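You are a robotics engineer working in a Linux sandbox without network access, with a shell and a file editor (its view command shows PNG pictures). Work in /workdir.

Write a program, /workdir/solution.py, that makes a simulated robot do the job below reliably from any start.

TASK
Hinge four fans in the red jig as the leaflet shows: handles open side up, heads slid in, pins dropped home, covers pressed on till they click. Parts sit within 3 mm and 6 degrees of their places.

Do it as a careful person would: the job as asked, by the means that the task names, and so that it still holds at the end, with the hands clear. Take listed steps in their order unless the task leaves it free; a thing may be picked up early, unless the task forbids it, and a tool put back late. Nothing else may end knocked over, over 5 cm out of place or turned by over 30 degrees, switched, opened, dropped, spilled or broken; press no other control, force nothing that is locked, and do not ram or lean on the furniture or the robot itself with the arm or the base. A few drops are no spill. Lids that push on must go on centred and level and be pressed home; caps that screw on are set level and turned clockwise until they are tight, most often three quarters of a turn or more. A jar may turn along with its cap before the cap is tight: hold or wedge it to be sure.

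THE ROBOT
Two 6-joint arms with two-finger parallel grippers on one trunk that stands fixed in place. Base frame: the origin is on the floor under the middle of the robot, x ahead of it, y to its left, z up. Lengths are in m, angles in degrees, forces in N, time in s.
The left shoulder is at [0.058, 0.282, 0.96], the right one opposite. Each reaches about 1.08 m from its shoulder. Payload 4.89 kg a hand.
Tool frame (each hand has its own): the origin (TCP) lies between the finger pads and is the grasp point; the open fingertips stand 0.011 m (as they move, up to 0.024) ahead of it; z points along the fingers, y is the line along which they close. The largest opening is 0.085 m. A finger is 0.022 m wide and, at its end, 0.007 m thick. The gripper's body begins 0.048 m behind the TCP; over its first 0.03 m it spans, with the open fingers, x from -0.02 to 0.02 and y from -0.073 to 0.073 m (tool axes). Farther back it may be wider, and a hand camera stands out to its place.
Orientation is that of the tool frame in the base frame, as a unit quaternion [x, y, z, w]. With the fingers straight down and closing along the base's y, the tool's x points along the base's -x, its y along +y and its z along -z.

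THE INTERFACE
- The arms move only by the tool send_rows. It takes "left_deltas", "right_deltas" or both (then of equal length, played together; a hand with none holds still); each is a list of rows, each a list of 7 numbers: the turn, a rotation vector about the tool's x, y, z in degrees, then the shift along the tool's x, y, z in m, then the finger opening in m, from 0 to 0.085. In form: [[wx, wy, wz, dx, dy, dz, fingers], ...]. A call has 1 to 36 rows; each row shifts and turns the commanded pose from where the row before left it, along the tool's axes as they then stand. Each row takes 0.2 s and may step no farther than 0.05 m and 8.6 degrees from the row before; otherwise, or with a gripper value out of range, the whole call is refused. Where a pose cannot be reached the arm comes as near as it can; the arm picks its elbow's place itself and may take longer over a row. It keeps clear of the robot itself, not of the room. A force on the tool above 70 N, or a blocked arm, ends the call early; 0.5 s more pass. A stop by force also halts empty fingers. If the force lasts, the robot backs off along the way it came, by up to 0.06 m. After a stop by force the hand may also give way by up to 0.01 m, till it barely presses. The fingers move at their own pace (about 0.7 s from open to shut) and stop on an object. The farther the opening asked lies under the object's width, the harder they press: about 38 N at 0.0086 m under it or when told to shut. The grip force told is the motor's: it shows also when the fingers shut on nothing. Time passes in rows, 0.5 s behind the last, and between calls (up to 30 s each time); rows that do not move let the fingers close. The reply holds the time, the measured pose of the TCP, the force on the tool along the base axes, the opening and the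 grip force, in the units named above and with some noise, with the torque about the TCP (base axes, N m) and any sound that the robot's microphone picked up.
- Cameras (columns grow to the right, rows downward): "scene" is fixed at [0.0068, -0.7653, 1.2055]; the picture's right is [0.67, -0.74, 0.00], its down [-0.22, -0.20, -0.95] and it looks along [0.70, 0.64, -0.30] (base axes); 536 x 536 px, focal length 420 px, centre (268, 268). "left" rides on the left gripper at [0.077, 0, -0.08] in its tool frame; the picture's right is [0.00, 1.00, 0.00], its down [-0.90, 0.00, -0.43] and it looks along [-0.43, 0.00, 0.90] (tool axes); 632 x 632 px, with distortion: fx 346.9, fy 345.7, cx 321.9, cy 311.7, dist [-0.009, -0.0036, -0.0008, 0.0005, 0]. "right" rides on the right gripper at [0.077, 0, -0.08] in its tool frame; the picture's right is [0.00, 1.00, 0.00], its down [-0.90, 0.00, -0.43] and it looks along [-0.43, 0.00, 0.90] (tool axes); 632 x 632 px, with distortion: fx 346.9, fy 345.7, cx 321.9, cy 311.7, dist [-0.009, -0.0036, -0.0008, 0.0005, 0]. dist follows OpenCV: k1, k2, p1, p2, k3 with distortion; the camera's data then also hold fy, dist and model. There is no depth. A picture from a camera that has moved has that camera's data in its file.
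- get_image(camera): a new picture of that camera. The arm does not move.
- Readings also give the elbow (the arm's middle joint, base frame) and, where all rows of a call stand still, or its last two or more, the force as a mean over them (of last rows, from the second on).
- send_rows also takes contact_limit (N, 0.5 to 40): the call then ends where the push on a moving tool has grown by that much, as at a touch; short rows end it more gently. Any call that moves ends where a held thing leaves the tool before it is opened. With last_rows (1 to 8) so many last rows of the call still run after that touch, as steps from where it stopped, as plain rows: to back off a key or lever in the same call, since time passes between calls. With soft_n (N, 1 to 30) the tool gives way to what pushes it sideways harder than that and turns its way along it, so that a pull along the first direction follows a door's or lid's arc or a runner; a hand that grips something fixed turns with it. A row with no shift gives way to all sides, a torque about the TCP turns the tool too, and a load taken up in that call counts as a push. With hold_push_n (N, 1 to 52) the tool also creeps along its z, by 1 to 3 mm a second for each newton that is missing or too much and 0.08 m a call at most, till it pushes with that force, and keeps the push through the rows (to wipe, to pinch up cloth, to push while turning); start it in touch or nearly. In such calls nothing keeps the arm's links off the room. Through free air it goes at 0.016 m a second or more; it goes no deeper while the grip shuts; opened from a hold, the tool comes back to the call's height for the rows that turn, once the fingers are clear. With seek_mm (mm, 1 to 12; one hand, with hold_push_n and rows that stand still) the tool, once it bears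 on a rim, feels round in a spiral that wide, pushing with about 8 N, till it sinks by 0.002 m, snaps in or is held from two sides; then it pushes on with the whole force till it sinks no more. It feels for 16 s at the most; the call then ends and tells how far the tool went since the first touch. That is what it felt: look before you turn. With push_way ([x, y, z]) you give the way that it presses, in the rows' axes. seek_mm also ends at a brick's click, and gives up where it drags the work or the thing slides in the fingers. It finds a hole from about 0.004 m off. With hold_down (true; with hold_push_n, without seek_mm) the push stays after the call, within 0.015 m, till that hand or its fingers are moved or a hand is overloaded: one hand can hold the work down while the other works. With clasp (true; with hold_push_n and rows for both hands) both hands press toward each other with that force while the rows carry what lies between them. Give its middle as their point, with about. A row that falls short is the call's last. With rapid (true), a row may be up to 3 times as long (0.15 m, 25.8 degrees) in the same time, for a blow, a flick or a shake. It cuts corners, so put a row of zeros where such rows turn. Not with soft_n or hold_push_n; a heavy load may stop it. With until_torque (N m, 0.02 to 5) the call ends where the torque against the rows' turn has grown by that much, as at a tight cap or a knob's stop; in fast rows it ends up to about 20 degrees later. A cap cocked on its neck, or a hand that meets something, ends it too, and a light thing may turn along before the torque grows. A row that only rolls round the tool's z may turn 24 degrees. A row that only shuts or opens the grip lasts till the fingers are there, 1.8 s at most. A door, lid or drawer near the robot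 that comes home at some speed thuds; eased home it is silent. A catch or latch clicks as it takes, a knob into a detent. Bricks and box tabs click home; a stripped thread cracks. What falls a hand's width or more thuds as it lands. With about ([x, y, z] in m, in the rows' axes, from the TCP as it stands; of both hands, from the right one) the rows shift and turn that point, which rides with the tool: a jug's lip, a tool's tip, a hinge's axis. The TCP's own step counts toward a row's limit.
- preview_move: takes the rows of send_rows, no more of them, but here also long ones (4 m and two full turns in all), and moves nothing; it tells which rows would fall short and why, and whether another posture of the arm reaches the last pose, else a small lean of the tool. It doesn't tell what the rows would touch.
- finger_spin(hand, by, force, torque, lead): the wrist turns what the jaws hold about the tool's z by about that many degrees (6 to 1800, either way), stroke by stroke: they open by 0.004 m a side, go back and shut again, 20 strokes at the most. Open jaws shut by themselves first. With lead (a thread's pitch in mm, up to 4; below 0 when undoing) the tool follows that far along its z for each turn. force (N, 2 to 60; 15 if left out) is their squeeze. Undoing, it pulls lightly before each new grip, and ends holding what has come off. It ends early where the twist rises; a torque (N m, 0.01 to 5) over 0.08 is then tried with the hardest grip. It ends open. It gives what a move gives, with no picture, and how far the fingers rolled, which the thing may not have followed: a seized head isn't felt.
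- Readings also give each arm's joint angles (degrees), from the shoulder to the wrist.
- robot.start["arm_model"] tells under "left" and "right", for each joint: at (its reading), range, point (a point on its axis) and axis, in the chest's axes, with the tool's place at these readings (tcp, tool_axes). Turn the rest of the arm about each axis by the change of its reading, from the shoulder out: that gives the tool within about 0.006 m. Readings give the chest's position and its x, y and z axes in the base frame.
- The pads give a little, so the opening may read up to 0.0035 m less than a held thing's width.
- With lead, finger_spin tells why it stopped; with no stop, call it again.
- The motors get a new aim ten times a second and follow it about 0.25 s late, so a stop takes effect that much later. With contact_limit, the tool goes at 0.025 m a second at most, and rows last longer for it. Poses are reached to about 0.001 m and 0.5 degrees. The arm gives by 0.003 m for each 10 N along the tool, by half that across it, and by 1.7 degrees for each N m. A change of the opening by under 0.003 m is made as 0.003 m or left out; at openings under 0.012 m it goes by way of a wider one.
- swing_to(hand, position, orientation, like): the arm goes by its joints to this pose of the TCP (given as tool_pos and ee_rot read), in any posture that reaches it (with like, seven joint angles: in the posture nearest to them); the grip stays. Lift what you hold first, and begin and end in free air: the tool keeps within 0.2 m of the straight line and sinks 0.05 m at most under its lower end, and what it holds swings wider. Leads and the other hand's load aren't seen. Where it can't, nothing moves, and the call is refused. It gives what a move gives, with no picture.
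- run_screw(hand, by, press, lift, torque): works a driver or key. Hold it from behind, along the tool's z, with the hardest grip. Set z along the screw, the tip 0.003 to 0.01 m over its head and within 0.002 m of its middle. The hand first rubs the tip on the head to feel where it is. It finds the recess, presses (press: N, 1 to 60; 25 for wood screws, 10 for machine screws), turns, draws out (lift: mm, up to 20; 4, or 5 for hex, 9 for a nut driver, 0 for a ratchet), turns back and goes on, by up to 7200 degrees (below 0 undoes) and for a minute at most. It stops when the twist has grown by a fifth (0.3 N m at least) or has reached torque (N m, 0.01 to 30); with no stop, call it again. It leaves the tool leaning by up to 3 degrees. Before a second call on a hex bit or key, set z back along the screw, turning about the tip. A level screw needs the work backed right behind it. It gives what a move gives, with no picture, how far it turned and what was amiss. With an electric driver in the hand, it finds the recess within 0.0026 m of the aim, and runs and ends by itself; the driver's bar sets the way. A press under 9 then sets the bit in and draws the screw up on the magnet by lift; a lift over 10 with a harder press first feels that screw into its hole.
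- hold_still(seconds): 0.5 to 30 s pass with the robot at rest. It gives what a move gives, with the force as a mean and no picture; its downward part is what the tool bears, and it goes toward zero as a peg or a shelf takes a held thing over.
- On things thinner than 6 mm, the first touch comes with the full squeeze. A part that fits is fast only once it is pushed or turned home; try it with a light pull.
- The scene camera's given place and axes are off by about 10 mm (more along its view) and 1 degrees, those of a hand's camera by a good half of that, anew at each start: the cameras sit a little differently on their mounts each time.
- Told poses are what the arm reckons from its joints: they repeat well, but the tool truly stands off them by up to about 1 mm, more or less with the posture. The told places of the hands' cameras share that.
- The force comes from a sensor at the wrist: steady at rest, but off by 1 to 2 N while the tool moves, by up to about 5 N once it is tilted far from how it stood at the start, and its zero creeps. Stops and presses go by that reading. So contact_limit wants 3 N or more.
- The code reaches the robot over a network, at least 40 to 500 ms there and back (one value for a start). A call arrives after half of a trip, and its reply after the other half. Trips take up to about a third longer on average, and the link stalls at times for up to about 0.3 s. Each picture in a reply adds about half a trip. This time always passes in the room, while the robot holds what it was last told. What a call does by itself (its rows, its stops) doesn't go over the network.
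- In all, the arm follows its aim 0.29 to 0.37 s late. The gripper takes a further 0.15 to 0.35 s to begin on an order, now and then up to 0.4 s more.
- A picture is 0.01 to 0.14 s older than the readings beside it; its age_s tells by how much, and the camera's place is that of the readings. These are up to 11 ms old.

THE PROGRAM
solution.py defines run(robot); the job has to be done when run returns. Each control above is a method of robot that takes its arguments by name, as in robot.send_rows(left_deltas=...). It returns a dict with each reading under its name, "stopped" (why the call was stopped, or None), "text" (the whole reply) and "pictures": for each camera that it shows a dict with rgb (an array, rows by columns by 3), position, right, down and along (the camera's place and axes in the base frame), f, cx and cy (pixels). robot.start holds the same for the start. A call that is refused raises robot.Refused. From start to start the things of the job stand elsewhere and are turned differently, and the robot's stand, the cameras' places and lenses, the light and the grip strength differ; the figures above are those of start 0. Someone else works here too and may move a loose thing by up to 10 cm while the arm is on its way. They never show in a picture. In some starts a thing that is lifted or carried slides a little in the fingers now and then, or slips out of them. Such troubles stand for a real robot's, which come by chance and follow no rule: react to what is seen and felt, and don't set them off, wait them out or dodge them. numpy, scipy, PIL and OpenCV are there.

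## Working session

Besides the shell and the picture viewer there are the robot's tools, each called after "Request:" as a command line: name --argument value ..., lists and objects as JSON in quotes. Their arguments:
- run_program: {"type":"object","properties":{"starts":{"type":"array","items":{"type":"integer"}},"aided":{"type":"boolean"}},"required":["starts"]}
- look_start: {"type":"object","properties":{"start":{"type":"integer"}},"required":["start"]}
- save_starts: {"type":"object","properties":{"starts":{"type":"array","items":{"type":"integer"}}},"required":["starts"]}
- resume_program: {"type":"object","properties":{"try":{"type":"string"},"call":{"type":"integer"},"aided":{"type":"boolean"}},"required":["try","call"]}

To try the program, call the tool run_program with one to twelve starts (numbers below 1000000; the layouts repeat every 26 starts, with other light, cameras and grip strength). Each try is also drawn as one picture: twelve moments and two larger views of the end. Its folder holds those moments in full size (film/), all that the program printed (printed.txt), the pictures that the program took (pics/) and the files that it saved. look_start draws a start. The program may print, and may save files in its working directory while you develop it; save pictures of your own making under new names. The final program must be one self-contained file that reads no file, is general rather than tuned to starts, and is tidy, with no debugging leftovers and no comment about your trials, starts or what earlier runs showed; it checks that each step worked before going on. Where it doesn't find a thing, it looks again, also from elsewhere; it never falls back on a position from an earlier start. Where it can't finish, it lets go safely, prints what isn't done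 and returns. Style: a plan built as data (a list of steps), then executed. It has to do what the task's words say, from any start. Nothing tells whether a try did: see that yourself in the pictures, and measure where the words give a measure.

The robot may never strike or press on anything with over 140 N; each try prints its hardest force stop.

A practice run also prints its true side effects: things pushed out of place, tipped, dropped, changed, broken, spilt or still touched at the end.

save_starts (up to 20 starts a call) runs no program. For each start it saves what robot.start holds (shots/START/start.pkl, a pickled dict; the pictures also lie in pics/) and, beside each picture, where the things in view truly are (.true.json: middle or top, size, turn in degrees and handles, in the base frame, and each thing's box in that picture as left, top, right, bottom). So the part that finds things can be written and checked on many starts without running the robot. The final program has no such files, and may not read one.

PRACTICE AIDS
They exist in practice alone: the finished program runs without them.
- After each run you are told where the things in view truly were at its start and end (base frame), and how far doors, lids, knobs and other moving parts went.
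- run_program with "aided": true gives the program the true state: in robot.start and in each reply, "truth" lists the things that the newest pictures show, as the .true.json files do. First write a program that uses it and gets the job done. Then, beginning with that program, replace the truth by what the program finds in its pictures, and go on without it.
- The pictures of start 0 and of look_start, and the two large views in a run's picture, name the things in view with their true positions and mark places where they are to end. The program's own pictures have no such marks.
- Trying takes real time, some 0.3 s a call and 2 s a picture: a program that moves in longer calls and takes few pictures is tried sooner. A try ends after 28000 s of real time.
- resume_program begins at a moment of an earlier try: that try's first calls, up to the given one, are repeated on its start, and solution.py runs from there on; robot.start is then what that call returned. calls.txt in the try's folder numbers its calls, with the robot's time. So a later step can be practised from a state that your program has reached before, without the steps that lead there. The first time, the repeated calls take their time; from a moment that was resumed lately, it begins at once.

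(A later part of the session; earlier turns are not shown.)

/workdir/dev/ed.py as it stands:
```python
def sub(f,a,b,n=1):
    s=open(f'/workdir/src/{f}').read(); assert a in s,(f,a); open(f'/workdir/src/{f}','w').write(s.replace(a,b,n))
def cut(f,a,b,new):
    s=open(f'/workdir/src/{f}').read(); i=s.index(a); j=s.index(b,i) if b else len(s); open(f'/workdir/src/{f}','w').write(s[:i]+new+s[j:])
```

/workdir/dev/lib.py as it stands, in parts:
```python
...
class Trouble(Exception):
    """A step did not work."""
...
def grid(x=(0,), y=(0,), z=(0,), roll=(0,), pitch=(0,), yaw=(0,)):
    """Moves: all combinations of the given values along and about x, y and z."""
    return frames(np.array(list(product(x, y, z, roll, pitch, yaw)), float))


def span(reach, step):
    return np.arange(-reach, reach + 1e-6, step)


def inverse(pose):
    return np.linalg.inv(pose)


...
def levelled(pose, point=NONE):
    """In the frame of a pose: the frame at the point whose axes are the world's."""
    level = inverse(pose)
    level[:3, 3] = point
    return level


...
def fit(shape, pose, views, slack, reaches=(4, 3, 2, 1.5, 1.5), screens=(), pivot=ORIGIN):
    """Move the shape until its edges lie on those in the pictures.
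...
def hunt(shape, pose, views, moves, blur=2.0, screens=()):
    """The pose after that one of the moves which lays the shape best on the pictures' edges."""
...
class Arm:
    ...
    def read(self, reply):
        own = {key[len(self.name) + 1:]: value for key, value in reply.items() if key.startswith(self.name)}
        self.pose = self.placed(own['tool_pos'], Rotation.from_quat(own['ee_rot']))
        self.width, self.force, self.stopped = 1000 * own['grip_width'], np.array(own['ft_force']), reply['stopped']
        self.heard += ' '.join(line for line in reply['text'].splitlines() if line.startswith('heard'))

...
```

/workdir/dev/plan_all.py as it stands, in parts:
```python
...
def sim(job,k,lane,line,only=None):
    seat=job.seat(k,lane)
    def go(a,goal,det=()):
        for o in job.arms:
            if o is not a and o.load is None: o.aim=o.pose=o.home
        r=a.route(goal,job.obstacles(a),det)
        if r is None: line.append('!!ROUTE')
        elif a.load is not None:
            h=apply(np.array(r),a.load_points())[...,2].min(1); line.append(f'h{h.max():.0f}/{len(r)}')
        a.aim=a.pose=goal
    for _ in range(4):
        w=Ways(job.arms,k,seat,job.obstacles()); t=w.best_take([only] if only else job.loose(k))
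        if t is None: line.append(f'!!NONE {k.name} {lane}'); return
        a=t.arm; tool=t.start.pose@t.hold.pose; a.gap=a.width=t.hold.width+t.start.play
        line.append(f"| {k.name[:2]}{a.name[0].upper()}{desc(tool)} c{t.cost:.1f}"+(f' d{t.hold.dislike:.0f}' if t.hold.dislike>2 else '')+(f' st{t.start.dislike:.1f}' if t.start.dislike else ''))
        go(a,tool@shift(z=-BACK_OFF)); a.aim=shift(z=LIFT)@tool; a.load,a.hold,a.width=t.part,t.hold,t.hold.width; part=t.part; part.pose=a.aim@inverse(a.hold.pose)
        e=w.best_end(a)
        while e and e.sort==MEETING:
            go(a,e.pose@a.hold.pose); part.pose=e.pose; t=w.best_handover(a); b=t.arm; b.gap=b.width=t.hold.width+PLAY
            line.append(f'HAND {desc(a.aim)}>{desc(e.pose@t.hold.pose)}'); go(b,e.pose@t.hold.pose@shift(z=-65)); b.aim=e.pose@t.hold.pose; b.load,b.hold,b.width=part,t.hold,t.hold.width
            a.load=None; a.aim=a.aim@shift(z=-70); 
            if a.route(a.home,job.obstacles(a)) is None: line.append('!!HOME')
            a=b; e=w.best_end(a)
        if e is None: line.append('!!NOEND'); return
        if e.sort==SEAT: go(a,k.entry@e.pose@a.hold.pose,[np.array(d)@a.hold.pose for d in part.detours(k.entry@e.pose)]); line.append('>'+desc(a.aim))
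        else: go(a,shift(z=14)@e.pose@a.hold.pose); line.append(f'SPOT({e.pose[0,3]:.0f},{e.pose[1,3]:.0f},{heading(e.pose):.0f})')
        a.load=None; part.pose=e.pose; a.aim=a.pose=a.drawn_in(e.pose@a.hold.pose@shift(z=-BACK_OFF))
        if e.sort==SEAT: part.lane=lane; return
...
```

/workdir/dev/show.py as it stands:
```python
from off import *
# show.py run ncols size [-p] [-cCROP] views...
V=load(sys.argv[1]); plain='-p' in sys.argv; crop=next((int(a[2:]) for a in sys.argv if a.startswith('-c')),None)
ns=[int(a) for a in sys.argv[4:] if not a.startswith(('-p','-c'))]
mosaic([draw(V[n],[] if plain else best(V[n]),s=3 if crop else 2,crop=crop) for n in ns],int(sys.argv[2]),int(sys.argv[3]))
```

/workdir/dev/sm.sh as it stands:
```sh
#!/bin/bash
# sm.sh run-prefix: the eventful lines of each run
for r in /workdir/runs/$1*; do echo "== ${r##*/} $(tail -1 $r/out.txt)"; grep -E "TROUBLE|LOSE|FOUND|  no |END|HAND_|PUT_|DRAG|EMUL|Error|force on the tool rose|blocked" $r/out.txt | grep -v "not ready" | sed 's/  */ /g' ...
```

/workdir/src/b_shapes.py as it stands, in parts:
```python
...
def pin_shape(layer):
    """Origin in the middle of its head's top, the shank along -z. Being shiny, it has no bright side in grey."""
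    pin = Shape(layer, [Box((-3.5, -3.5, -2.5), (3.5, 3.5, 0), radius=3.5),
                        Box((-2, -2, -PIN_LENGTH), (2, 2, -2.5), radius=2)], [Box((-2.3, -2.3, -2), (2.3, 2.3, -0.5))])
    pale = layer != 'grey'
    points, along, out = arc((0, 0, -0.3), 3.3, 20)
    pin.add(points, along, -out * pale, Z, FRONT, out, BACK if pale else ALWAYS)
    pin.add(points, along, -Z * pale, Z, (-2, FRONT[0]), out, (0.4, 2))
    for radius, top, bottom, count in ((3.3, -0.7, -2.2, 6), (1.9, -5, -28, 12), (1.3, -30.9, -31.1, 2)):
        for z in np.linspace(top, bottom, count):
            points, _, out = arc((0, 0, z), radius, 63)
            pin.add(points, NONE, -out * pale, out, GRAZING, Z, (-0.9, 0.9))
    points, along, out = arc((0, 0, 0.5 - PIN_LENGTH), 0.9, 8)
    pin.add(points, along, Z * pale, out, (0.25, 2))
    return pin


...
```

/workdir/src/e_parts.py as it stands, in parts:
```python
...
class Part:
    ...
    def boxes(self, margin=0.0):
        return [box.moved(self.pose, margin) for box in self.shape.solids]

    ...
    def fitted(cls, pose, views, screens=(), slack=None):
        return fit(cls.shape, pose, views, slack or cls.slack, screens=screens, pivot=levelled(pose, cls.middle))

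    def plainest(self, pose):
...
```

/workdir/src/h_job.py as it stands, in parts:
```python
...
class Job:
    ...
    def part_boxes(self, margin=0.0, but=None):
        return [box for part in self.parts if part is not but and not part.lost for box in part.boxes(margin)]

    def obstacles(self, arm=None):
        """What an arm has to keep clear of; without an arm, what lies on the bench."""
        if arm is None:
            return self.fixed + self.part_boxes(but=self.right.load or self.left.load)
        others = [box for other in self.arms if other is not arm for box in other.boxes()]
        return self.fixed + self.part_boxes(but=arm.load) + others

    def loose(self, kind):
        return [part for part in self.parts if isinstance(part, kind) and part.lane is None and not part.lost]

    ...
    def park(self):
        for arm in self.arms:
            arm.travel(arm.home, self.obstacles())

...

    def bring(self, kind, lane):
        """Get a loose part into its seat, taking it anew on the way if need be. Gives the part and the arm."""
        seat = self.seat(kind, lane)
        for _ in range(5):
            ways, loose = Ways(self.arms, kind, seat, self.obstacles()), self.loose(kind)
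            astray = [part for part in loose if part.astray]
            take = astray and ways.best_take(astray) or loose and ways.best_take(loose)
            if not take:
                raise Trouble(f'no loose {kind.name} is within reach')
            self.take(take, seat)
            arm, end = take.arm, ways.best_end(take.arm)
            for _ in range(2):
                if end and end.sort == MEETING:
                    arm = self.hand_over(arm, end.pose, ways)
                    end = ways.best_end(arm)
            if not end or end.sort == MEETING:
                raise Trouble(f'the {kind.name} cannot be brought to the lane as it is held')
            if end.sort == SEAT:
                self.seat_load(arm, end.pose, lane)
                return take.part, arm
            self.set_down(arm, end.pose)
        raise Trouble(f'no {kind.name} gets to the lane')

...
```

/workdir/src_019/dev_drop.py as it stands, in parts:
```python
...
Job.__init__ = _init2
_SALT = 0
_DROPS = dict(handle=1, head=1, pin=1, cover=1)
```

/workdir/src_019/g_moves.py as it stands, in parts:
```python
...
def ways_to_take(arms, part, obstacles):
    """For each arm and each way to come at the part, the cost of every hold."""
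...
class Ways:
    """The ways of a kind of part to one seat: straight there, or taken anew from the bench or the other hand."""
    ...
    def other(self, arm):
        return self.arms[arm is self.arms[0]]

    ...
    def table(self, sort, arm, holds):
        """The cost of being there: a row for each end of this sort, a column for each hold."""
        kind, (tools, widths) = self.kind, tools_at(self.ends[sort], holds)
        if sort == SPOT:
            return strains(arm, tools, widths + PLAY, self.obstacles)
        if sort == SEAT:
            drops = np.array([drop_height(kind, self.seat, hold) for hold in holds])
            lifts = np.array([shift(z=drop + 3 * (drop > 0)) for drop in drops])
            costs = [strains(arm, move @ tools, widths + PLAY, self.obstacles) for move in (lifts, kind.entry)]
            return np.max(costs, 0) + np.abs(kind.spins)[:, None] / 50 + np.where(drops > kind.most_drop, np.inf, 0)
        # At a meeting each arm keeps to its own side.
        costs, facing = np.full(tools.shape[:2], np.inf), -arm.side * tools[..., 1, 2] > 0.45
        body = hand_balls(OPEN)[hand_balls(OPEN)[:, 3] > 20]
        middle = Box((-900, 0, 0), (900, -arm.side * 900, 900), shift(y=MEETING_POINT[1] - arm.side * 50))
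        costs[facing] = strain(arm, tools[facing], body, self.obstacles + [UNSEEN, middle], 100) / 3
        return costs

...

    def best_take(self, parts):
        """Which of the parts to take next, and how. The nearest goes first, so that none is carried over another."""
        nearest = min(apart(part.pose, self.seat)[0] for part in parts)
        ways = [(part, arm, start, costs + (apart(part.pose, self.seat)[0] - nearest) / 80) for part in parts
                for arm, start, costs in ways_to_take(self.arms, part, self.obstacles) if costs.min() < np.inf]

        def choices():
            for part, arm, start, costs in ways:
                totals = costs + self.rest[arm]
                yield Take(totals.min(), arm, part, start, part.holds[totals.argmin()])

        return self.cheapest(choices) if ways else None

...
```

View /workdir/dev/o.png

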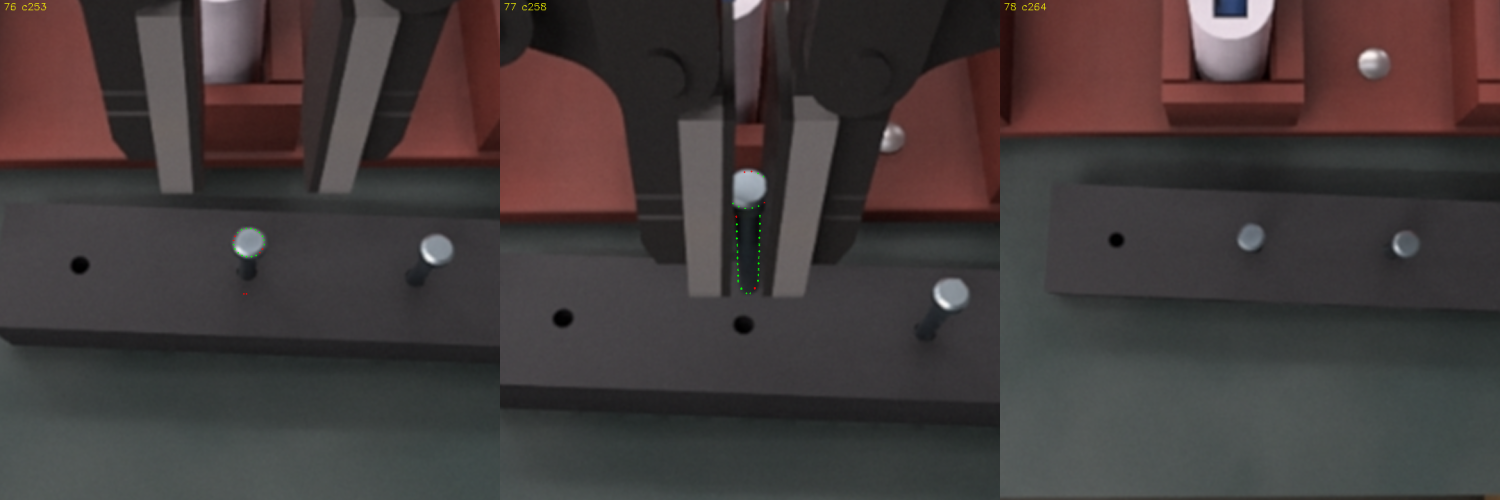

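```bash
cd /workdir/dev; python3 - <<'E'
from ed import *
sub('b_shapes.py',"Z, (-0.9, 0.9))","Z, (-0.96, 0.96))")
sub('g_moves.py',"np.where(drops > kind.most_drop, np.inf, 0)","np.maximum(drops - kind.most_drop, 0) ** 2 / 2 + np.where(drops > 1.3 * kind.most_drop, np.inf, 0)")
sub('e_parts.py',"""        return fit(cls.shape, pose, views, slack or cls.slack, screens=screens, pivot=levelled(pose, cls.middle))
""","""        \"\"\"The fit from this pose or, if that is poor, from the likeliest one close by.\"\"\"
        pivot = levelled(pose, cls.middle)
        found = fit(cls.shape, pose, views, slack or cls.slack, screens=screens, pivot=pivot)
        if found.score > cls.good:
            return found
        near = hunt(cls.shape, pose, views, pivot @ grid(span(4.5, 1.5), span(4.5, 1.5), yaw=span(6, 2)) @ inverse(pivot))
        again = fit(cls.shape, near, views, slack or cls.slack, screens=screens, pivot=pivot)
        return again if again.merit > found.merit else found
""")
sub('g_moves.py',"def best_take(self, parts):","def best_take(self, parts, obstacles):")
sub('g_moves.py',"ways_to_take(self.arms, part, self.obstacles)","ways_to_take(self.arms, part, obstacles)")
cut('h_job.py',"    def obstacles(self","    def loose",'''    def things(self, but=None):
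        """What lies on the bench."""
        return self.fixed + self.part_boxes(but=but or self.right.load or self.left.load)

    def obstacles(self, arm):
        """What an arm has to keep clear of."""
        others = [box for other in self.arms if other is not arm for box in other.boxes()]
        return self.fixed + self.part_boxes(but=arm.load) + others

''')
s=open('/workdir/src/h_job.py').read().replace('self.obstacles()','self.things()'); open('/workdir/src/h_job.py','w').write(s)
cut('h_job.py',"            ways, loose = Ways(","            self.take(take, seat)","""            ways, take = self.choose(kind, seat)
""")
sub('h_job.py',"    def bring(self",'''    def choose(self, kind, seat):
        """Which part to take for the seat, one that is astray first, and its ways there."""
        loose = self.loose(kind)
        for stray in [part for part in loose if part.astray] + [None] * any(not part.astray for part in loose):
            ways = Ways(self.arms, kind, seat, self.things(stray))
            take = ways.best_take([stray] if stray else [part for part in loose if not part.astray], self.things())
            if take:
                return ways, take
        raise Trouble(f'no loose {kind.name} is within reach')

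    def bring(self''')
sub('dev_drop.py',"_SALT = 0","_SALT = 1")
E
sed -i 's/job.obstacles())/job.things())/; s/else job.loose(k))/else job.loose(k),job.things())/' plan_all.py; cd ..; ./build.sh common drop
```

```text
1950 solution.py
```

Request:
run_program --starts '[0,3,4,5]'

```text
start 0: the program ran to its end; ended at 1029 s after 433 calls; force stops 0; side effects: none; picture: runs/021_start0/film.png
truly, at the start (base frame, m): open fan handle middle [0.908, 0.061, 0.779], turned 168.0 degrees; loose fan head middle [0.781, -0.412, 0.792], turned -2.0 degrees; hinge pin middle [0.685, -0.184, 0.78], turned -80.0 degrees; open fan handle middle [0.914, 0.118, 0.779], turned 0.0 degrees; loose fan head middle [0.906, -0.418, 0.792], turned -2.0 degrees; hinge pin middle [0.691, -0.224, 0.78], turned -80.0 degrees; open fan handle middle [1.023, 0.201, 0.779], turned 62.0 degrees; loose fan head middle [0.778, -0.502, 0.792], turned -2.0 degrees; hinge pin middle [0.698, -0.263, 0.78], turned -80.0 degrees; open fan handle middle [0.918, 0.305, 0.779], turned 175.0 degrees; loose fan head middle [0.902, -0.508, 0.792], turned -2.0 degrees; hinge pin middle [0.705, -0.303, 0.78], turned -80.0 degrees; grey handle cover middle [0.739, 0.076, 0.774], turned 2.0 degrees; grey handle cover middle [0.738, 0.127, 0.774], turned 2.0 degrees; grey handle cover middle [0.736, 0.178, 0.774], turned 2.0 degrees; grey handle cover middle [0.735, 0.229, 0.774], turned 1.0 degrees
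truly, at the end (base frame, m): open fan handle middle [0.808, -0.305, 0.794], turned 0.0 degrees; loose fan head middle [0.886, -0.13, 0.794], turned 0.0 degrees; open fan handle middle [0.809, -0.215, 0.794], turned 0.0 degrees; loose fan head middle [0.887, -0.04, 0.794], turned 0.0 degrees; open fan handle middle [0.809, -0.125, 0.794], turned 0.0 degrees; loose fan head middle [0.885, -0.31, 0.794], turned 0.0 degrees; hinge pin middle [0.73, -0.267, 0.763], turned -2.0 degrees; open fan handle middle [0.809, -0.036, 0.794], turned 0.0 degrees; loose fan head middle [0.886, -0.22, 0.794], turned 0.0 degrees; grey handle cover middle [0.809, -0.215, 0.814], turned 1.0 degrees; grey handle cover middle [0.809, -0.125, 0.814], turned 0.0 degrees; grey handle cover middle [0.809, -0.036, 0.814], turned 180.0 degrees; grey handle cover middle [0.735, 0.229, 0.774], turned 1.0 degrees; spray bottle trigger middle [0.82, 0.486, 0.985], turned to -0.0 degrees (shut 0.0, open 20.0); spray bottle middle [0.82, 0.45, 0.895], turned -90.0 degrees
truly, parts that move: kitchen scale tare button slides from 0 (shut) to 2 (open) mm: -0 at the start, -0 to -0 on the way, -0 at the end; spray bottle trigger turns from 0 (shut) to 20 (open) degrees: -0 at the start, -0 to -0 on the way, -0 at the end
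Not done: mount Pin -135.0 - no loose pin is within reach
Not done: press_home Pin -135.0 - no pin lies in the lane
Not done: mount Cover -135.0 - the lane is not ready for it
Not done: press_home Cover -135.0 - the lane is not ready for it

start 3: the program ran to its end; ended at 1207 s after 517 calls; force stops 0; side effects: none; picture: runs/021_start3/film.png
truly, at the start (base frame, m): open fan handle middle [0.882, 0.026, 0.779], turned 106.0 degrees; loose fan head middle [0.758, -0.553, 0.792], turned 3.0 degrees; hinge pin middle [0.676, -0.283, 0.78], turned -85.0 degrees; open fan handle middle [1.021, 0.049, 0.779], turned 15.0 degrees; loose fan head middle [0.882, -0.548, 0.792], turned 3.0 degrees; hinge pin middle [0.679, -0.323, 0.78], turned -85.0 degrees; open fan handle middle [0.935, 0.196, 0.779], turned -148.0 degrees; loose fan head middle [0.762, -0.643, 0.792], turned 3.0 degrees; hinge pin middle [0.682, -0.363, 0.78], turned -85.0 degrees; open fan handle middle [0.915, 0.116, 0.779], turned 6.0 degrees; loose fan head middle [0.886, -0.638, 0.792], turned 3.0 degrees; hinge pin middle [0.685, -0.403, 0.78], turned -85.0 degrees; grey handle cover middle [0.747, -0.05, 0.774], turned 7.0 degrees; grey handle cover middle [0.741, 0.001, 0.774], turned 7.0 degrees; grey handle cover middle [0.735, 0.051, 0.774], turned 7.0 degrees; grey handle cover middle [0.729, 0.102, 0.774], turned 6.0 degrees
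truly, at the end (base frame, m): open fan handle middle [0.809, -0.225, 0.794], turned 0.0 degrees; loose fan head middle [0.886, -0.23, 0.794], turned -1.0 degrees; open fan handle middle [0.809, -0.315, 0.794], turned 0.0 degrees; loose fan head middle [0.887, -0.139, 0.794], turned 0.0 degrees; open fan handle middle [0.809, -0.135, 0.794], turned 0.0 degrees; loose fan head middle [0.886, -0.409, 0.794], turned 0.0 degrees; open fan handle middle [0.809, -0.405, 0.794], turned 0.0 degrees; loose fan head middle [0.886, -0.319, 0.794], turned 0.0 degrees; grey handle cover middle [0.809, -0.405, 0.814], turned 0.0 degrees; grey handle cover middle [0.809, -0.315, 0.814], turned 0.0 degrees; grey handle cover middle [0.809, -0.225, 0.814], turned 0.0 degrees; grey handle cover middle [0.809, -0.135, 0.814], turned -1.0 degrees; spray bottle trigger middle [0.82, 0.386, 0.985], turned to -0.0 degrees (shut 0.0, open 20.0); pin block middle [0.68, -0.343, 0.769], turned -86.0 degrees; spray bottle middle [0.82, 0.35, 0.895], turned -90.0 degrees
truly, parts that move: kitchen scale tare button slides from 0 (shut) to 2 (open) mm: -0 at the start, -0 to -0 on the way, -0 at the end; spray bottle trigger turns from 0 (shut) to 20 (open) degrees: -0 at the start, -0 to -0 on the way, -0 at the end; carton flap turns from 0 (shut) to 150 (open) degrees: 100 at the start, 100 to 100 on the way, 100 at the end

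start 4: the program ran to its end; ended at 2136 s after 807 calls; force stops 0; side effects: batch card was pushed out of place; picture: runs/021_start4/film.png
truly, at the start (base frame, m): open fan handle middle [0.894, 0.12, 0.779], turned 4.0 degrees; loose fan head middle [0.776, -0.362, 0.792], turned -10.0 degrees; hinge pin middle [0.693, -0.157, 0.78], turned -98.0 degrees; open fan handle middle [0.889, 0.163, 0.779], turned -1.0 degrees; loose fan head middle [0.899, -0.385, 0.792], turned -10.0 degrees; hinge pin middle [0.688, -0.196, 0.78], turned -98.0 degrees; open fan handle middle [0.907, 0.204, 0.779], turned 4.0 degrees; loose fan head middle [0.76, -0.451, 0.792], turned -10.0 degrees; hinge pin middle [0.683, -0.236, 0.78], turned -98.0 degrees; open fan handle middle [0.953, 0.317, 0.779], turned 124.0 degrees; loose fan head middle [0.883, -0.473, 0.792], turned -10.0 degrees; hinge pin middle [0.678, -0.276, 0.78], turned -98.0 degrees; grey handle cover middle [0.74, 0.126, 0.774], turned 11.0 degrees; grey handle cover middle [0.73, 0.176, 0.774], turned 11.0 degrees; grey handle cover middle [0.721, 0.226, 0.774], turned 11.0 degrees; grey handle cover middle [0.711, 0.276, 0.774], turned 10.0 degrees
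truly, at the end (base frame, m): open fan handle middle [0.809, -0.255, 0.794], turned 0.0 degrees; loose fan head middle [0.886, 0.01, 0.794], turned 1.0 degrees; hinge pin middle [0.855, 0.014, 0.797], turned 82.0 degrees; open fan handle middle [0.786, -0.116, 0.776], turned -1.0 degrees; loose fan head middle [0.855, -0.119, 0.799], turned -7.0 degrees; open fan handle middle [0.76, -0.205, 0.776], turned -3.0 degrees; loose fan head middle [0.887, -0.26, 0.794], turned 0.0 degrees; open fan handle middle [0.809, 0.015, 0.794], turned 0.0 degrees; loose fan head middle [0.827, -0.208, 0.8], turned -1.0 degrees; grey handle cover middle [0.812, 0.054, 0.793], turned 93.0 degrees; grey handle cover middle [0.73, 0.176, 0.774], turned 11.0 degrees; grey handle cover middle [0.721, 0.226, 0.774], turned 11.0 degrees; grey handle cover middle [0.711, 0.276, 0.774], turned 10.0 degrees; spray bottle middle [0.82, 0.5, 0.895], turned -90.0 degrees
truly, parts that move: kitchen scale tare button slides from 0 (shut) to 2 (open) mm: -0 at the start, -0 to -0 on the way, -0 at the end; fan head turns from 0 (shut) to 80 (open) degrees: -0 at the start, -0 to -0 on the way, -0 at the end; carton flap turns from 0 (shut) to 150 (open) degrees: 100 at the start, 100 to 100 on the way, 100 at the end
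Not done: mount Cover -135.0 - the cover did not come between the fingers
Not done: press_home Cover -135.0 - no cover lies in the lane
Not done: mount Cover -45.0 - the cover did not come between the fingers
Not done: press_home Cover -45.0 - no cover lies in the lane
Not done: mount Cover 45.0 - the cover did not come between the fingers
Not done: press_home Cover 45.0 - no cover lies in the lane
Not done: mount Cover 135.0 - the cover did not come between the fingers
Not done: press_home Cover 135.0 - no cover lies in the lane

start 5: the program ran to its end; ended at 1641 s after 678 calls; force stops 0; side effects: none; picture: runs/021_start5/film.png
truly, at the start (base frame, m): open fan handle middle [0.889, 0.073, 0.779], turned 7.0 degrees; loose fan head middle [0.726, -0.44, 0.792], turned 6.0 degrees; hinge pin middle [0.665, -0.122, 0.78], turned -87.0 degrees; open fan handle middle [0.879, 0.249, 0.779], turned -33.0 degrees; loose fan head middle [0.85, -0.427, 0.792], turned 6.0 degrees; hinge pin middle [0.667, -0.162, 0.78], turned -87.0 degrees; open fan handle middle [0.889, 0.134, 0.779], turned -3.0 degrees; loose fan head middle [0.735, -0.53, 0.792], turned 6.0 degrees; hinge pin middle [0.669, -0.202, 0.78], turned -87.0 degrees; open fan handle middle [1.032, 0.227, 0.779], turned 112.0 degrees; loose fan head middle [0.86, -0.516, 0.792], turned 6.0 degrees; hinge pin middle [0.671, -0.242, 0.78], turned -87.0 degrees; grey handle cover middle [0.754, 0.103, 0.774], turned 2.0 degrees; grey handle cover middle [0.752, 0.154, 0.774], turned 3.0 degrees; grey handle cover middle [0.75, 0.205, 0.774], turned 3.0 degrees; grey handle cover middle [0.748, 0.256, 0.774], turned 1.0 degrees
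truly, at the end (base frame, m): open fan handle middle [0.809, -0.305, 0.794], turned 0.0 degrees; loose fan head middle [0.886, -0.129, 0.794], turned 0.0 degrees; open fan handle middle [0.808, -0.125, 0.794], turned 0.0 degrees; loose fan head middle [0.886, -0.039, 0.794], turned 0.0 degrees; hinge pin middle [0.854, -0.125, 0.797], turned -78.0 degrees; open fan handle middle [0.809, -0.215, 0.794], turned 0.0 degrees; loose fan head middle [0.886, -0.31, 0.794], turned 0.0 degrees; open fan handle middle [0.809, -0.035, 0.794], turned 0.0 degrees; loose fan head middle [0.886, -0.22, 0.794], turned 0.0 degrees; grey handle cover middle [0.809, -0.215, 0.814], turned 0.0 degrees; grey handle cover middle [0.809, -0.035, 0.814], turned 0.0 degrees; grey handle cover middle [0.75, 0.205, 0.774], turned 3.0 degrees; grey handle cover middle [0.748, 0.256, 0.774], turned 1.0 degrees; spray bottle middle [0.82, 0.45, 0.895], turned -90.0 degrees
truly, parts that move: kitchen scale tare button slides from 0 (shut) to 2 (open) mm: -0 at the start, -0 to -0 on the way, -0 at the end; spray bottle trigger turns from 0 (shut) to 20 (open) degrees: -0 at the start, -0 to -0 on the way, -0 at the end; fan head turns from 0 (shut) to 80 (open) degrees: -0 at the start, -0 to -0 on the way, -0 at the end
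Not done: mount Pin 45.0 - the pin is not to be seen in the fingers
Not done: press_home Pin 45.0 - no pin lies in the lane
Not done: mount Pin -135.0 - no loose pin is within reach
Not done: press_home Pin -135.0 - no pin lies in the lane
Not done: mount Cover -135.0 - the lane is not ready for it
Not done: press_home Cover -135.0 - the lane is not ready for it
Not done: mount Cover 45.0 - the lane is not ready for it
Not done: press_home Cover 45.0 - the lane is not ready for it
```

```bash
cd /workdir; W=120 dev/sm.sh 021 | uniq -f2 | grep -v "held up\|was let go"
```

```text
== 021_start0 [433 1029] RESULT 28 of 32
[78 191] EMULATED DROP handle
[79 195] TROUBLE the handle did not come up with the hand
[91 225] FOUND handle v30-34 [105. 288. 15.] [104. 288.4 0.1 0.1 -0. -0.6]
[130 317] END ('spot', np.float64(6.8)) [-61. 476. 0. 0. 0. 180.]
[192 451] EMULATED DROP head
[205 488] FOUND head v60-64 [112. -50. 15.] [118.9 -56.7 39.9 -13.2 -0.8 -4. ]
[284 651] EMULATED DROP pin
[298 686] FOUND pin v83-87 [-85. -56. 15.] [-78.4 -80.5 6. 0. -82.6 -90.9]
[317 731] TROUBLE no loose pin is within reach
[317 731] TROUBLE no pin lies in the lane
[371 854] EMULATED DROP cover
[388 908] FOUND cover v102-106 [ -1. 131. 15.] [ -1. 134.9 54.7 -2.1 0. 0. ]
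[396 932] LOSE cover 135.0 [ -1. 134.9 54.7 -2.1 0. 0. ] does not go home (1.0, 45)
== 021_start3 [517 1207] RESULT 32 of 32
[93 208] EMULATED DROP handle
[106 242] FOUND handle v35-39 [ -0. 175. 15.] [ 9.7 244.5 -0.7 -0.1 0.1 92.3]
[129 298] END ('spot', np.float64(7.7)) [ -88. 476. 0. 0. 0. -120.]
[159 363] EMULATED DROP head
[160 369] PUT_DOWN
[173 402] no head v53-57 [ -97. -202. 15.] 
[183 445] no head v58-62 [ -50. -250. 15.] 
[193 488] no head v63-67 [-50. 0. 15.] 
[203 533] FOUND head v68-72 [ 200. -250. 15.] [ 109.5 -151.7 41.1 -104.4 0.6 4.9]
[210 553] END ('spot', np.float64(20.5)) [-88. 476. 28. 0. -24.4 -90. ]
[214 564] TROUBLE the head is not to be seen in the fingers
[214 564] PUT_DOWN
[231 610] FOUND head v76-80 [-66. 477. 15.] [-65.2 474.4 27.9 -0. -17.7 -90.3]
[238 630] END ('spot', np.float64(7.2)) [ 47. 341. 28. 0. -24.4 0. ]
[315 784] EMULATED DROP pin
[316 788] TROUBLE the pin did not come up with the hand
[329 818] FOUND pin v101-105 [-125. -13. 15.] [-133.1 -12.8 37. -2.4 1. -0. ]
[458 1074] EMULATED DROP cover
[472 1113] FOUND cover v132-136 [-1. 40. 15.] [-0.7 99.8 56.9 2.3 0. 90.3]
== 021_start4 [807 2136] RESULT 24 of 32
[78 192] EMULATED DROP handle
[93 245] FOUND handle v31-35 [-31. 93. 15.] [-22.9 121.7 29.9 6.7 -19.1 70.4]
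[178 443] EMULATED DROP head
[179 448] PUT_DOWN
[193 484] LOSE head None [ -37.6 -333. 32.3 0. 0.5 -10.4] is not where it was (0.06, 492)
[193 484] FOUND head v58-62 [ 43. -439. 15.] [ 37.8 -433.3 32.2 -0.6 0.4 6.4]
[193 484] FOUND head v58-62 [ 43. -439. 15.] [ -82.4 -417.9 32.1 -1.8 -73.3 -22.9]
[210 536] LOSE head None [ -82.4 -417.9 32.1 -1.8 -73.3 -22.9] is not where it was (0.33, 88)
[210 536] TROUBLE the head is not where it was
[220 565] FOUND head v68-72 [ -82. -418. 15.] [ -82.3 -418. 32. -0.2 0.4 -24.9]
[245 631] EMULATED DROP pin
[262 684] FOUND pin v79-83 [-85. 172. 15.] [-92.8 135.1 7.1 0. -78.7 -79.3]
[266 706] TROUBLE the pin has moved
[273 718] TROUBLE the pin is not to be seen in the fingers
[273 718] PUT_DOWN
[290 768] FOUND pin v87-91 [-89. 124. 15.] [-91.1 136.5 2.9 180. -89.5 97.7]
[389 987] EMULATED DROP cover
[403 1027] FOUND cover v111-115 [ 0. 113. 15.] [-0.9 44.9 54.6 3.1 0. 0.2]
[424 1082] no cover v118-122 [ -0. -74. 15.] 
== 021_start5 [678 1641] RESULT 24 of 32
[62 141] EMULATED DROP handle
[78 189] FOUND handle v27-31 [ 45. 237. 15.] [ 67.4 241.7 -0.4 -0.1 -0. 16.4]
[171 408] EMULATED DROP head
[172 411] TROUBLE the head did not come up with the hand
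[184 439] FOUND head v53-57 [ -72. -269. 15.] [ -71.4 -274.4 32.3 -0.5 0.1 7.2]
[238 551] EMULATED DROP pin
[252 587] FOUND pin v72-76 [-68. 172. 15.] [-88.8 169.7 3.4 -0. -89.2 -83.5]
[302 708] LOSE pin 45.0 [45.2 45.6 54.3 -0. 0.1 0.5] does not go home (0.97, 77)
[302 708] TROUBLE the pin does not go home
[312 733] FOUND pin v86-90 [45. 46. 15.] [ 68.2 34.7 10.6 180. -28.5 25.2]
[367 825] TROUBLE the pin does not go in
[367 825] PUT_DOWN
[382 861] FOUND pin v101-105 [-79. 1. 15.] [-57.5 -1.5 10.7 -0. -77.4 179. ]
[389 883] LOSE pin None [-58.1 -2. 10.6 -0.3 -77.4 178.9] did not come between the fingers (0.56, 52)
[389 883] TROUBLE the pin did not come between the fingers
[399 908] FOUND pin v107-111 [-74. -2. 15.] [-58. -2.4 10.4 0. -77.2 179.6]
[406 929] LOSE pin None [-58.3 -3.1 10.3 -0.2 -77.3 179.6] did not come between the fingers (0.56, 52)
[406 929] TROUBLE the pin did not come between the fingers
[416 954] FOUND pin v113-117 [-74. -3. 15.] [-58.4 -5.5 10.7 -0. -76.7 177.1]
[423 976] LOSE pin None [-58.6 -5.8 10.6 -0.3 -76.7 177.1] did not come between the fingers (0.54, 52)
[423 976] TROUBLE the pin did not come between the fingers
[433 1000] FOUND pin v119-123 [-74. -5. 15.] [ -58.6 -4.7 10.3 0. -77.4 -179.9]
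[440 1020] END ('spot', np.float64(24.8)) [-115. 179. 3.5 -0. -87. 90. ]
[453 1046] TROUBLE the pin is not to be seen in the fingers
```

```bash
cd /workdir; awk '/EMULATED DROP cover/{f=1} f{print; n++} n>62{exit}' runs/021_start4/out.txt | sed 's/  */ /g' | cut -c1-150
```

```text
[389 987] EMULATED DROP cover
[390 994] right STOP the held thing left the tool at [ 0.41 110.14 92.04] F [0.2 0. 0.6] w 11.6
[390 994] TROUBLE the right arm was held up: the held thing left the tool
[390 994] LOSE cover None [ 0.1 113.3 75. 0. -0.1 90.2] was let go (1.0, 44)
[393 1000] STEP mount cover -135.0
[393 1000] SEARCH cover [ 0.1 113.3 75. 0. -0.1 90.2] from v 111
[403 1027] FOUND cover v111-115 [ 0. 113. 15.] [-0.9 44.9 54.6 3.1 0. 0.2]
[403 1027] grip cover right cost 0.7 at [-0.9 44.9 54.6 3.1 0. 0.2] start 0.0 10.0 hold 48 0.0 lean 3
[405 1036] see cover v116 [-1.4 45.1 54.9 3.1 0. -0. ] d [-0.43 0.27 0.24 -0. -0.01 -0.24] sc 0.82 45
[410 1044] load cover v117 d [-0.36 0.37 1.06 -0.3 1.07 -0.06] sc [0.97, 0.97] w 21.3
[411 1049] right STOP stopped in row 21 (right hand): the held thing left the tool at [ -0.84 -74.06 94.05] F [-0.3 0.3 0.5] w 11.1
[411 1049] TROUBLE the right arm was held up: stopped in row 21 (right hand): the held thing left the tool; the commanded pose is now the measured one
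[411 1049] LOSE cover None [ -0.5 -74. 79.3 -0.3 0.1 -89.8] was let go (0.82, 45)
[414 1055] STEP mount cover -135.0
[414 1055] SEARCH cover [ -0.5 -74. 79.3 -0.3 0.1 -89.8] from v 118
[424 1082] no cover v118-122 [ -0. -74. 15.] 
[424 1082] no cover v118-122 [ -0. -74. 15.] 
[434 1116] FOUND cover v123-127 [-50. 0. 15.] [ -0. -49.1 56.6 8.4 -0.2 0. ]
[434 1116] grip cover right cost 3.3 at [ -0. -49.1 56.6 8.4 -0.2 0. ] start 0.0 10.0 hold 46 0.0 lean 13
[436 1125] see cover v128 [ 0.1 -48.8 57. 8.4 -0.2 -0.3] d [ 0.13 0.29 0.29 0. -0.05 -0.29] sc 0.72 47
[441 1133] load cover v129 d [-0.53 0.32 1.43 -0.05 1.58 0.41] sc [0.98, 0.97] w 21.3
[442 1139] right STOP stopped in row 22 (right hand): the held thing left the tool at [ 0.38 -161.86 91.21] F [0.1 0.1 0.3] w 11.1
[442 1139] TROUBLE the right arm was held up: stopped in row 22 (right hand): the held thing left the tool; the commanded pose is now the measured one
[442 1139] LOSE cover None [ 0.5 -158.7 75.2 0.1 -0. -86. ] was let go (0.72, 47)
[445 1144] STEP mount cover -135.0
[445 1144] SEARCH cover [ 0.5 -158.7 75.2 0.1 -0. -86. ] from v 130
[455 1172] FOUND cover v130-134 [ 1. -159. 15.] [ 0.2 -134.4 54.7 -4.3 0. 0.2]
[455 1172] STEP press_home cover -135.0
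[459 1188] press 30 N: height over seat -3.05
[463 1197] press 50 N: height over seat -3.15
[463 1197] LOSE cover -135.0 [ 0.2 -134.4 54.7 -4.3 0. 0.2] does not go home (0.72, 47)
[463 1197] TROUBLE the cover does not go home
[463 1197] STEP mount cover -135.0
[463 1197] SEARCH cover [ 0.2 -134.4 54.7 -4.3 0. 0.2] from v 135
[473 1224] FOUND cover v135-139 [ 0. -134. 15.] [ 0.3 -134.5 54.4 -2.8 -0.1 0.3]
[473 1224] STEP press_home cover -135.0
[477 1240] press 30 N: height over seat -2.95
[481 1250] press 50 N: height over seat -3.15
[481 1250] LOSE cover -135.0 [ 0.3 -134.5 54.4 -2.8 -0.1 0.3] does not go home (0.72, 47)
[481 1250] TROUBLE the cover does not go home
[481 1250] STEP mount cover -135.0
[481 1250] SEARCH cover [ 0.3 -134.5 54.4 -2.8 -0.1 0.3] from v 140
[491 1277] FOUND cover v140-144 [ 0. -135. 15.] [ 0.5 -134. 54.5 -6.3 -0. 0.2]
[491 1277] grip cover right cost 0.8 at [ 0.5 -134. 54.5 -6.3 -0. 0.2] start 0.0 10.0 hold 48 0.0 lean 6
[493 1286] see cover v145 [ 0.4 -135. 54.5 -6.3 -0. 0.3] d [-0.16 -0.97 -0.1 0.01 -0.01 0.07] sc 0.88 26
[495 1289] right STOP stopped in row 3 (right hand): touch at [ 1.03 -130.75 102.59] F [-0.7 0.2 2.9] w 30.5
[497 1292] LOSE cover None [ 0.4 -135. 54.5 -6.3 -0. 0.3] did not come between the fingers (0.88, 26)
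[497 1292] TROUBLE the cover did not come between the fingers
[497 1292] STEP press_home cover -135.0
[497 1292] TROUBLE no cover lies in the lane
[497 1292] STEP press_home cover -135.0
[497 1292] TROUBLE no cover lies in the lane
[497 1292] STEP press_home cover -135.0
[497 1292] TROUBLE no cover lies in the lane
[497 1292] STEP press_home cover -135.0
[497 1292] TROUBLE no cover lies in the lane
[497 1292] STEP mount cover -45.0
[497 1292] SEARCH cover [ 0.4 -135. 54.5 -6.3 -0. 0.3] from v 146
[507 1319] FOUND cover v146-150 [ 0. -135. 15.] [ 0.6 -135.5 54.6 4.6 0.1 0.3]
[507 1319] grip cover right cost 0.8 at [ 0.6 -135.5 54.6 4.6 0.1 0.3] start 0.0 10.0 hold 48 0.0 lean 5
[509 1328] see cover v151 [ 0.3 -135.2 54.8 4.6 0.1 -0.1] d [-0.25 0.26 0.22 -0. -0.02 -0.35] sc 0.76 45
[511 1332] right STOP stopped in row 7 (right hand): touch at [ 0.85 -139.37 75.5 ] F [-0.5 -1.4 2.9] w 30.8
[513 1336] LOSE cover None [ 0.3 -135.2 54.8 4.6 0.1 -0.1] did not come between the fingers (0.76, 45)
```

```bash
cd /workdir/dev; python3 show.py 021_start4 4 400 -p -c420 109 110 111 113 116 117 118 120
```

```text
(no output)
```

View /workdir/dev/o.png

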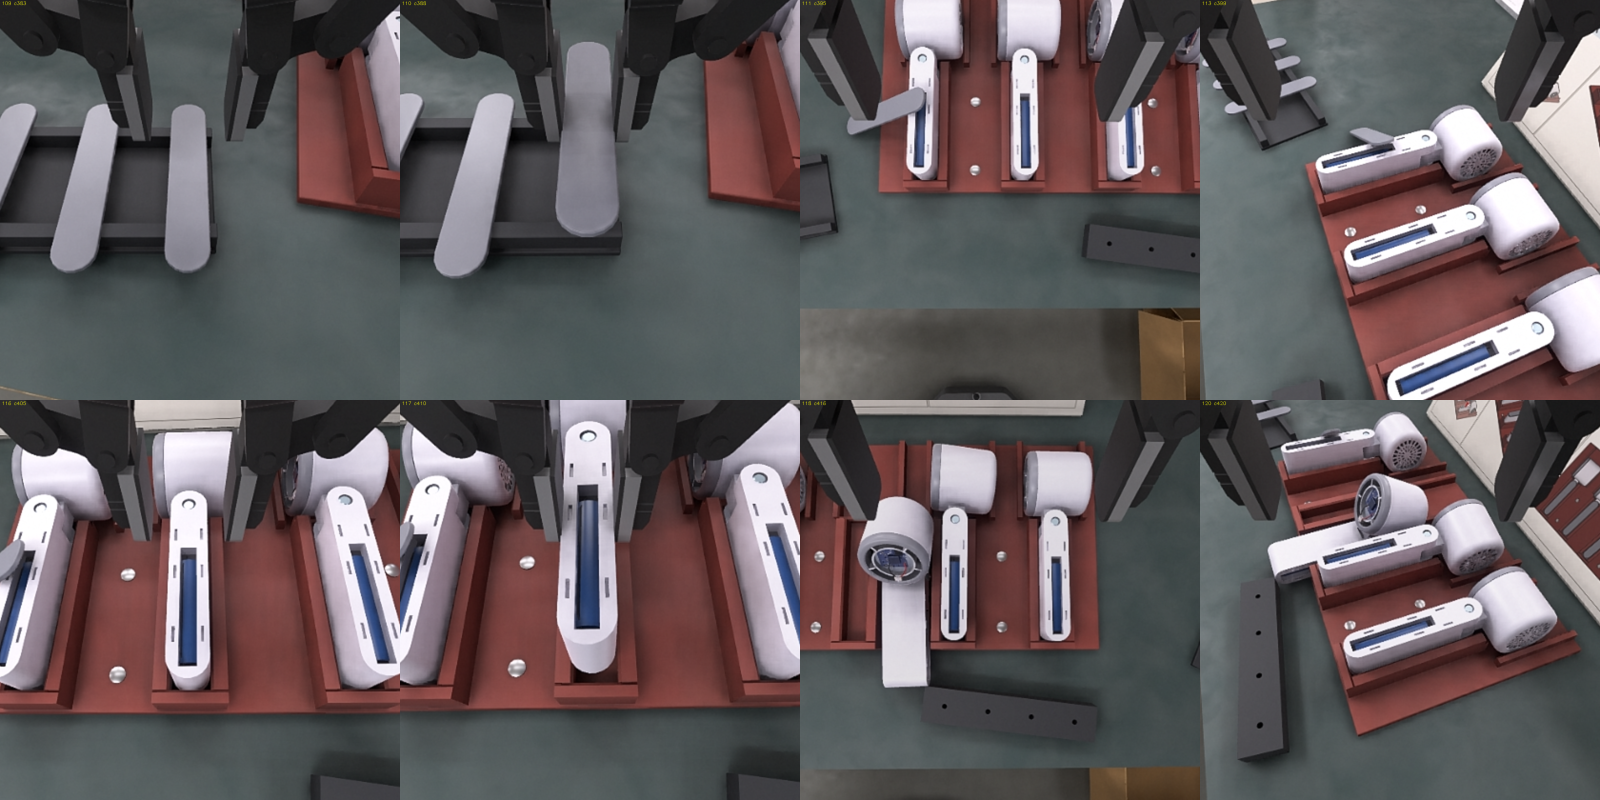

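```bash
cd /workdir; ls; ls src dev; wc -l src/*; cat build.sh
```

```text
__pycache__
build.sh
dev
pics
runs
shots
solution.py
src
src_019
src_v1
start0
dev:
a.txt
ba.py
ba2.py
base.py
cams.py
crop.py
ed.py
edge.py
fitjig.py
fitparts.py
fs.py
jigs.pkl
kin.py
layouts.py
lib.py
lib_v1.py
m_left0.png
m_left1.png
m_right0.png
m_right1.png
m_scene0.png
m_scene1.png
mos.py
mosaic.py
o.png
o1.png
o2.png
o3.png
o_c.png
o_cover.png
o_h.png
o_handle.png
o_head.png
o_pin.png
off.py
ortho.py
p1.txt
p2.txt
plan_all.py
refit.py
searches.py
show.py
sm.sh
src_v1
t.py
tab.py
why.py

src:
a_geometry.py
b_shapes.py
c_vision.py
d_arm.py
dev_common.py
dev_drop.py
dev_gather.py
e_parts.py
f_find.py
g_moves.py
h_job.py
i_run.py
   181 src/a_geometry.py
   212 src/b_shapes.py
   202 src/c_vision.py
   210 src/d_arm.py
    97 src/dev_common.py
    31 src/dev_drop.py
    14 src/dev_gather.py
   251 src/e_parts.py
   152 src/f_find.py
   175 src/g_moves.py
   404 src/h_job.py
    35 src/i_run.py
  1964 total
#!/bin/bash
# build.sh [dev files...]: the program's parts, then any development hooks
cd /workdir; cat src/[a-z]_*.py > solution.py; cp solution.py dev/lib.py
for f in "$@"; do cat src/dev_$f.py >> solution.py; done
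python3 -m py_compile solution.py && wc -l solution.py
```

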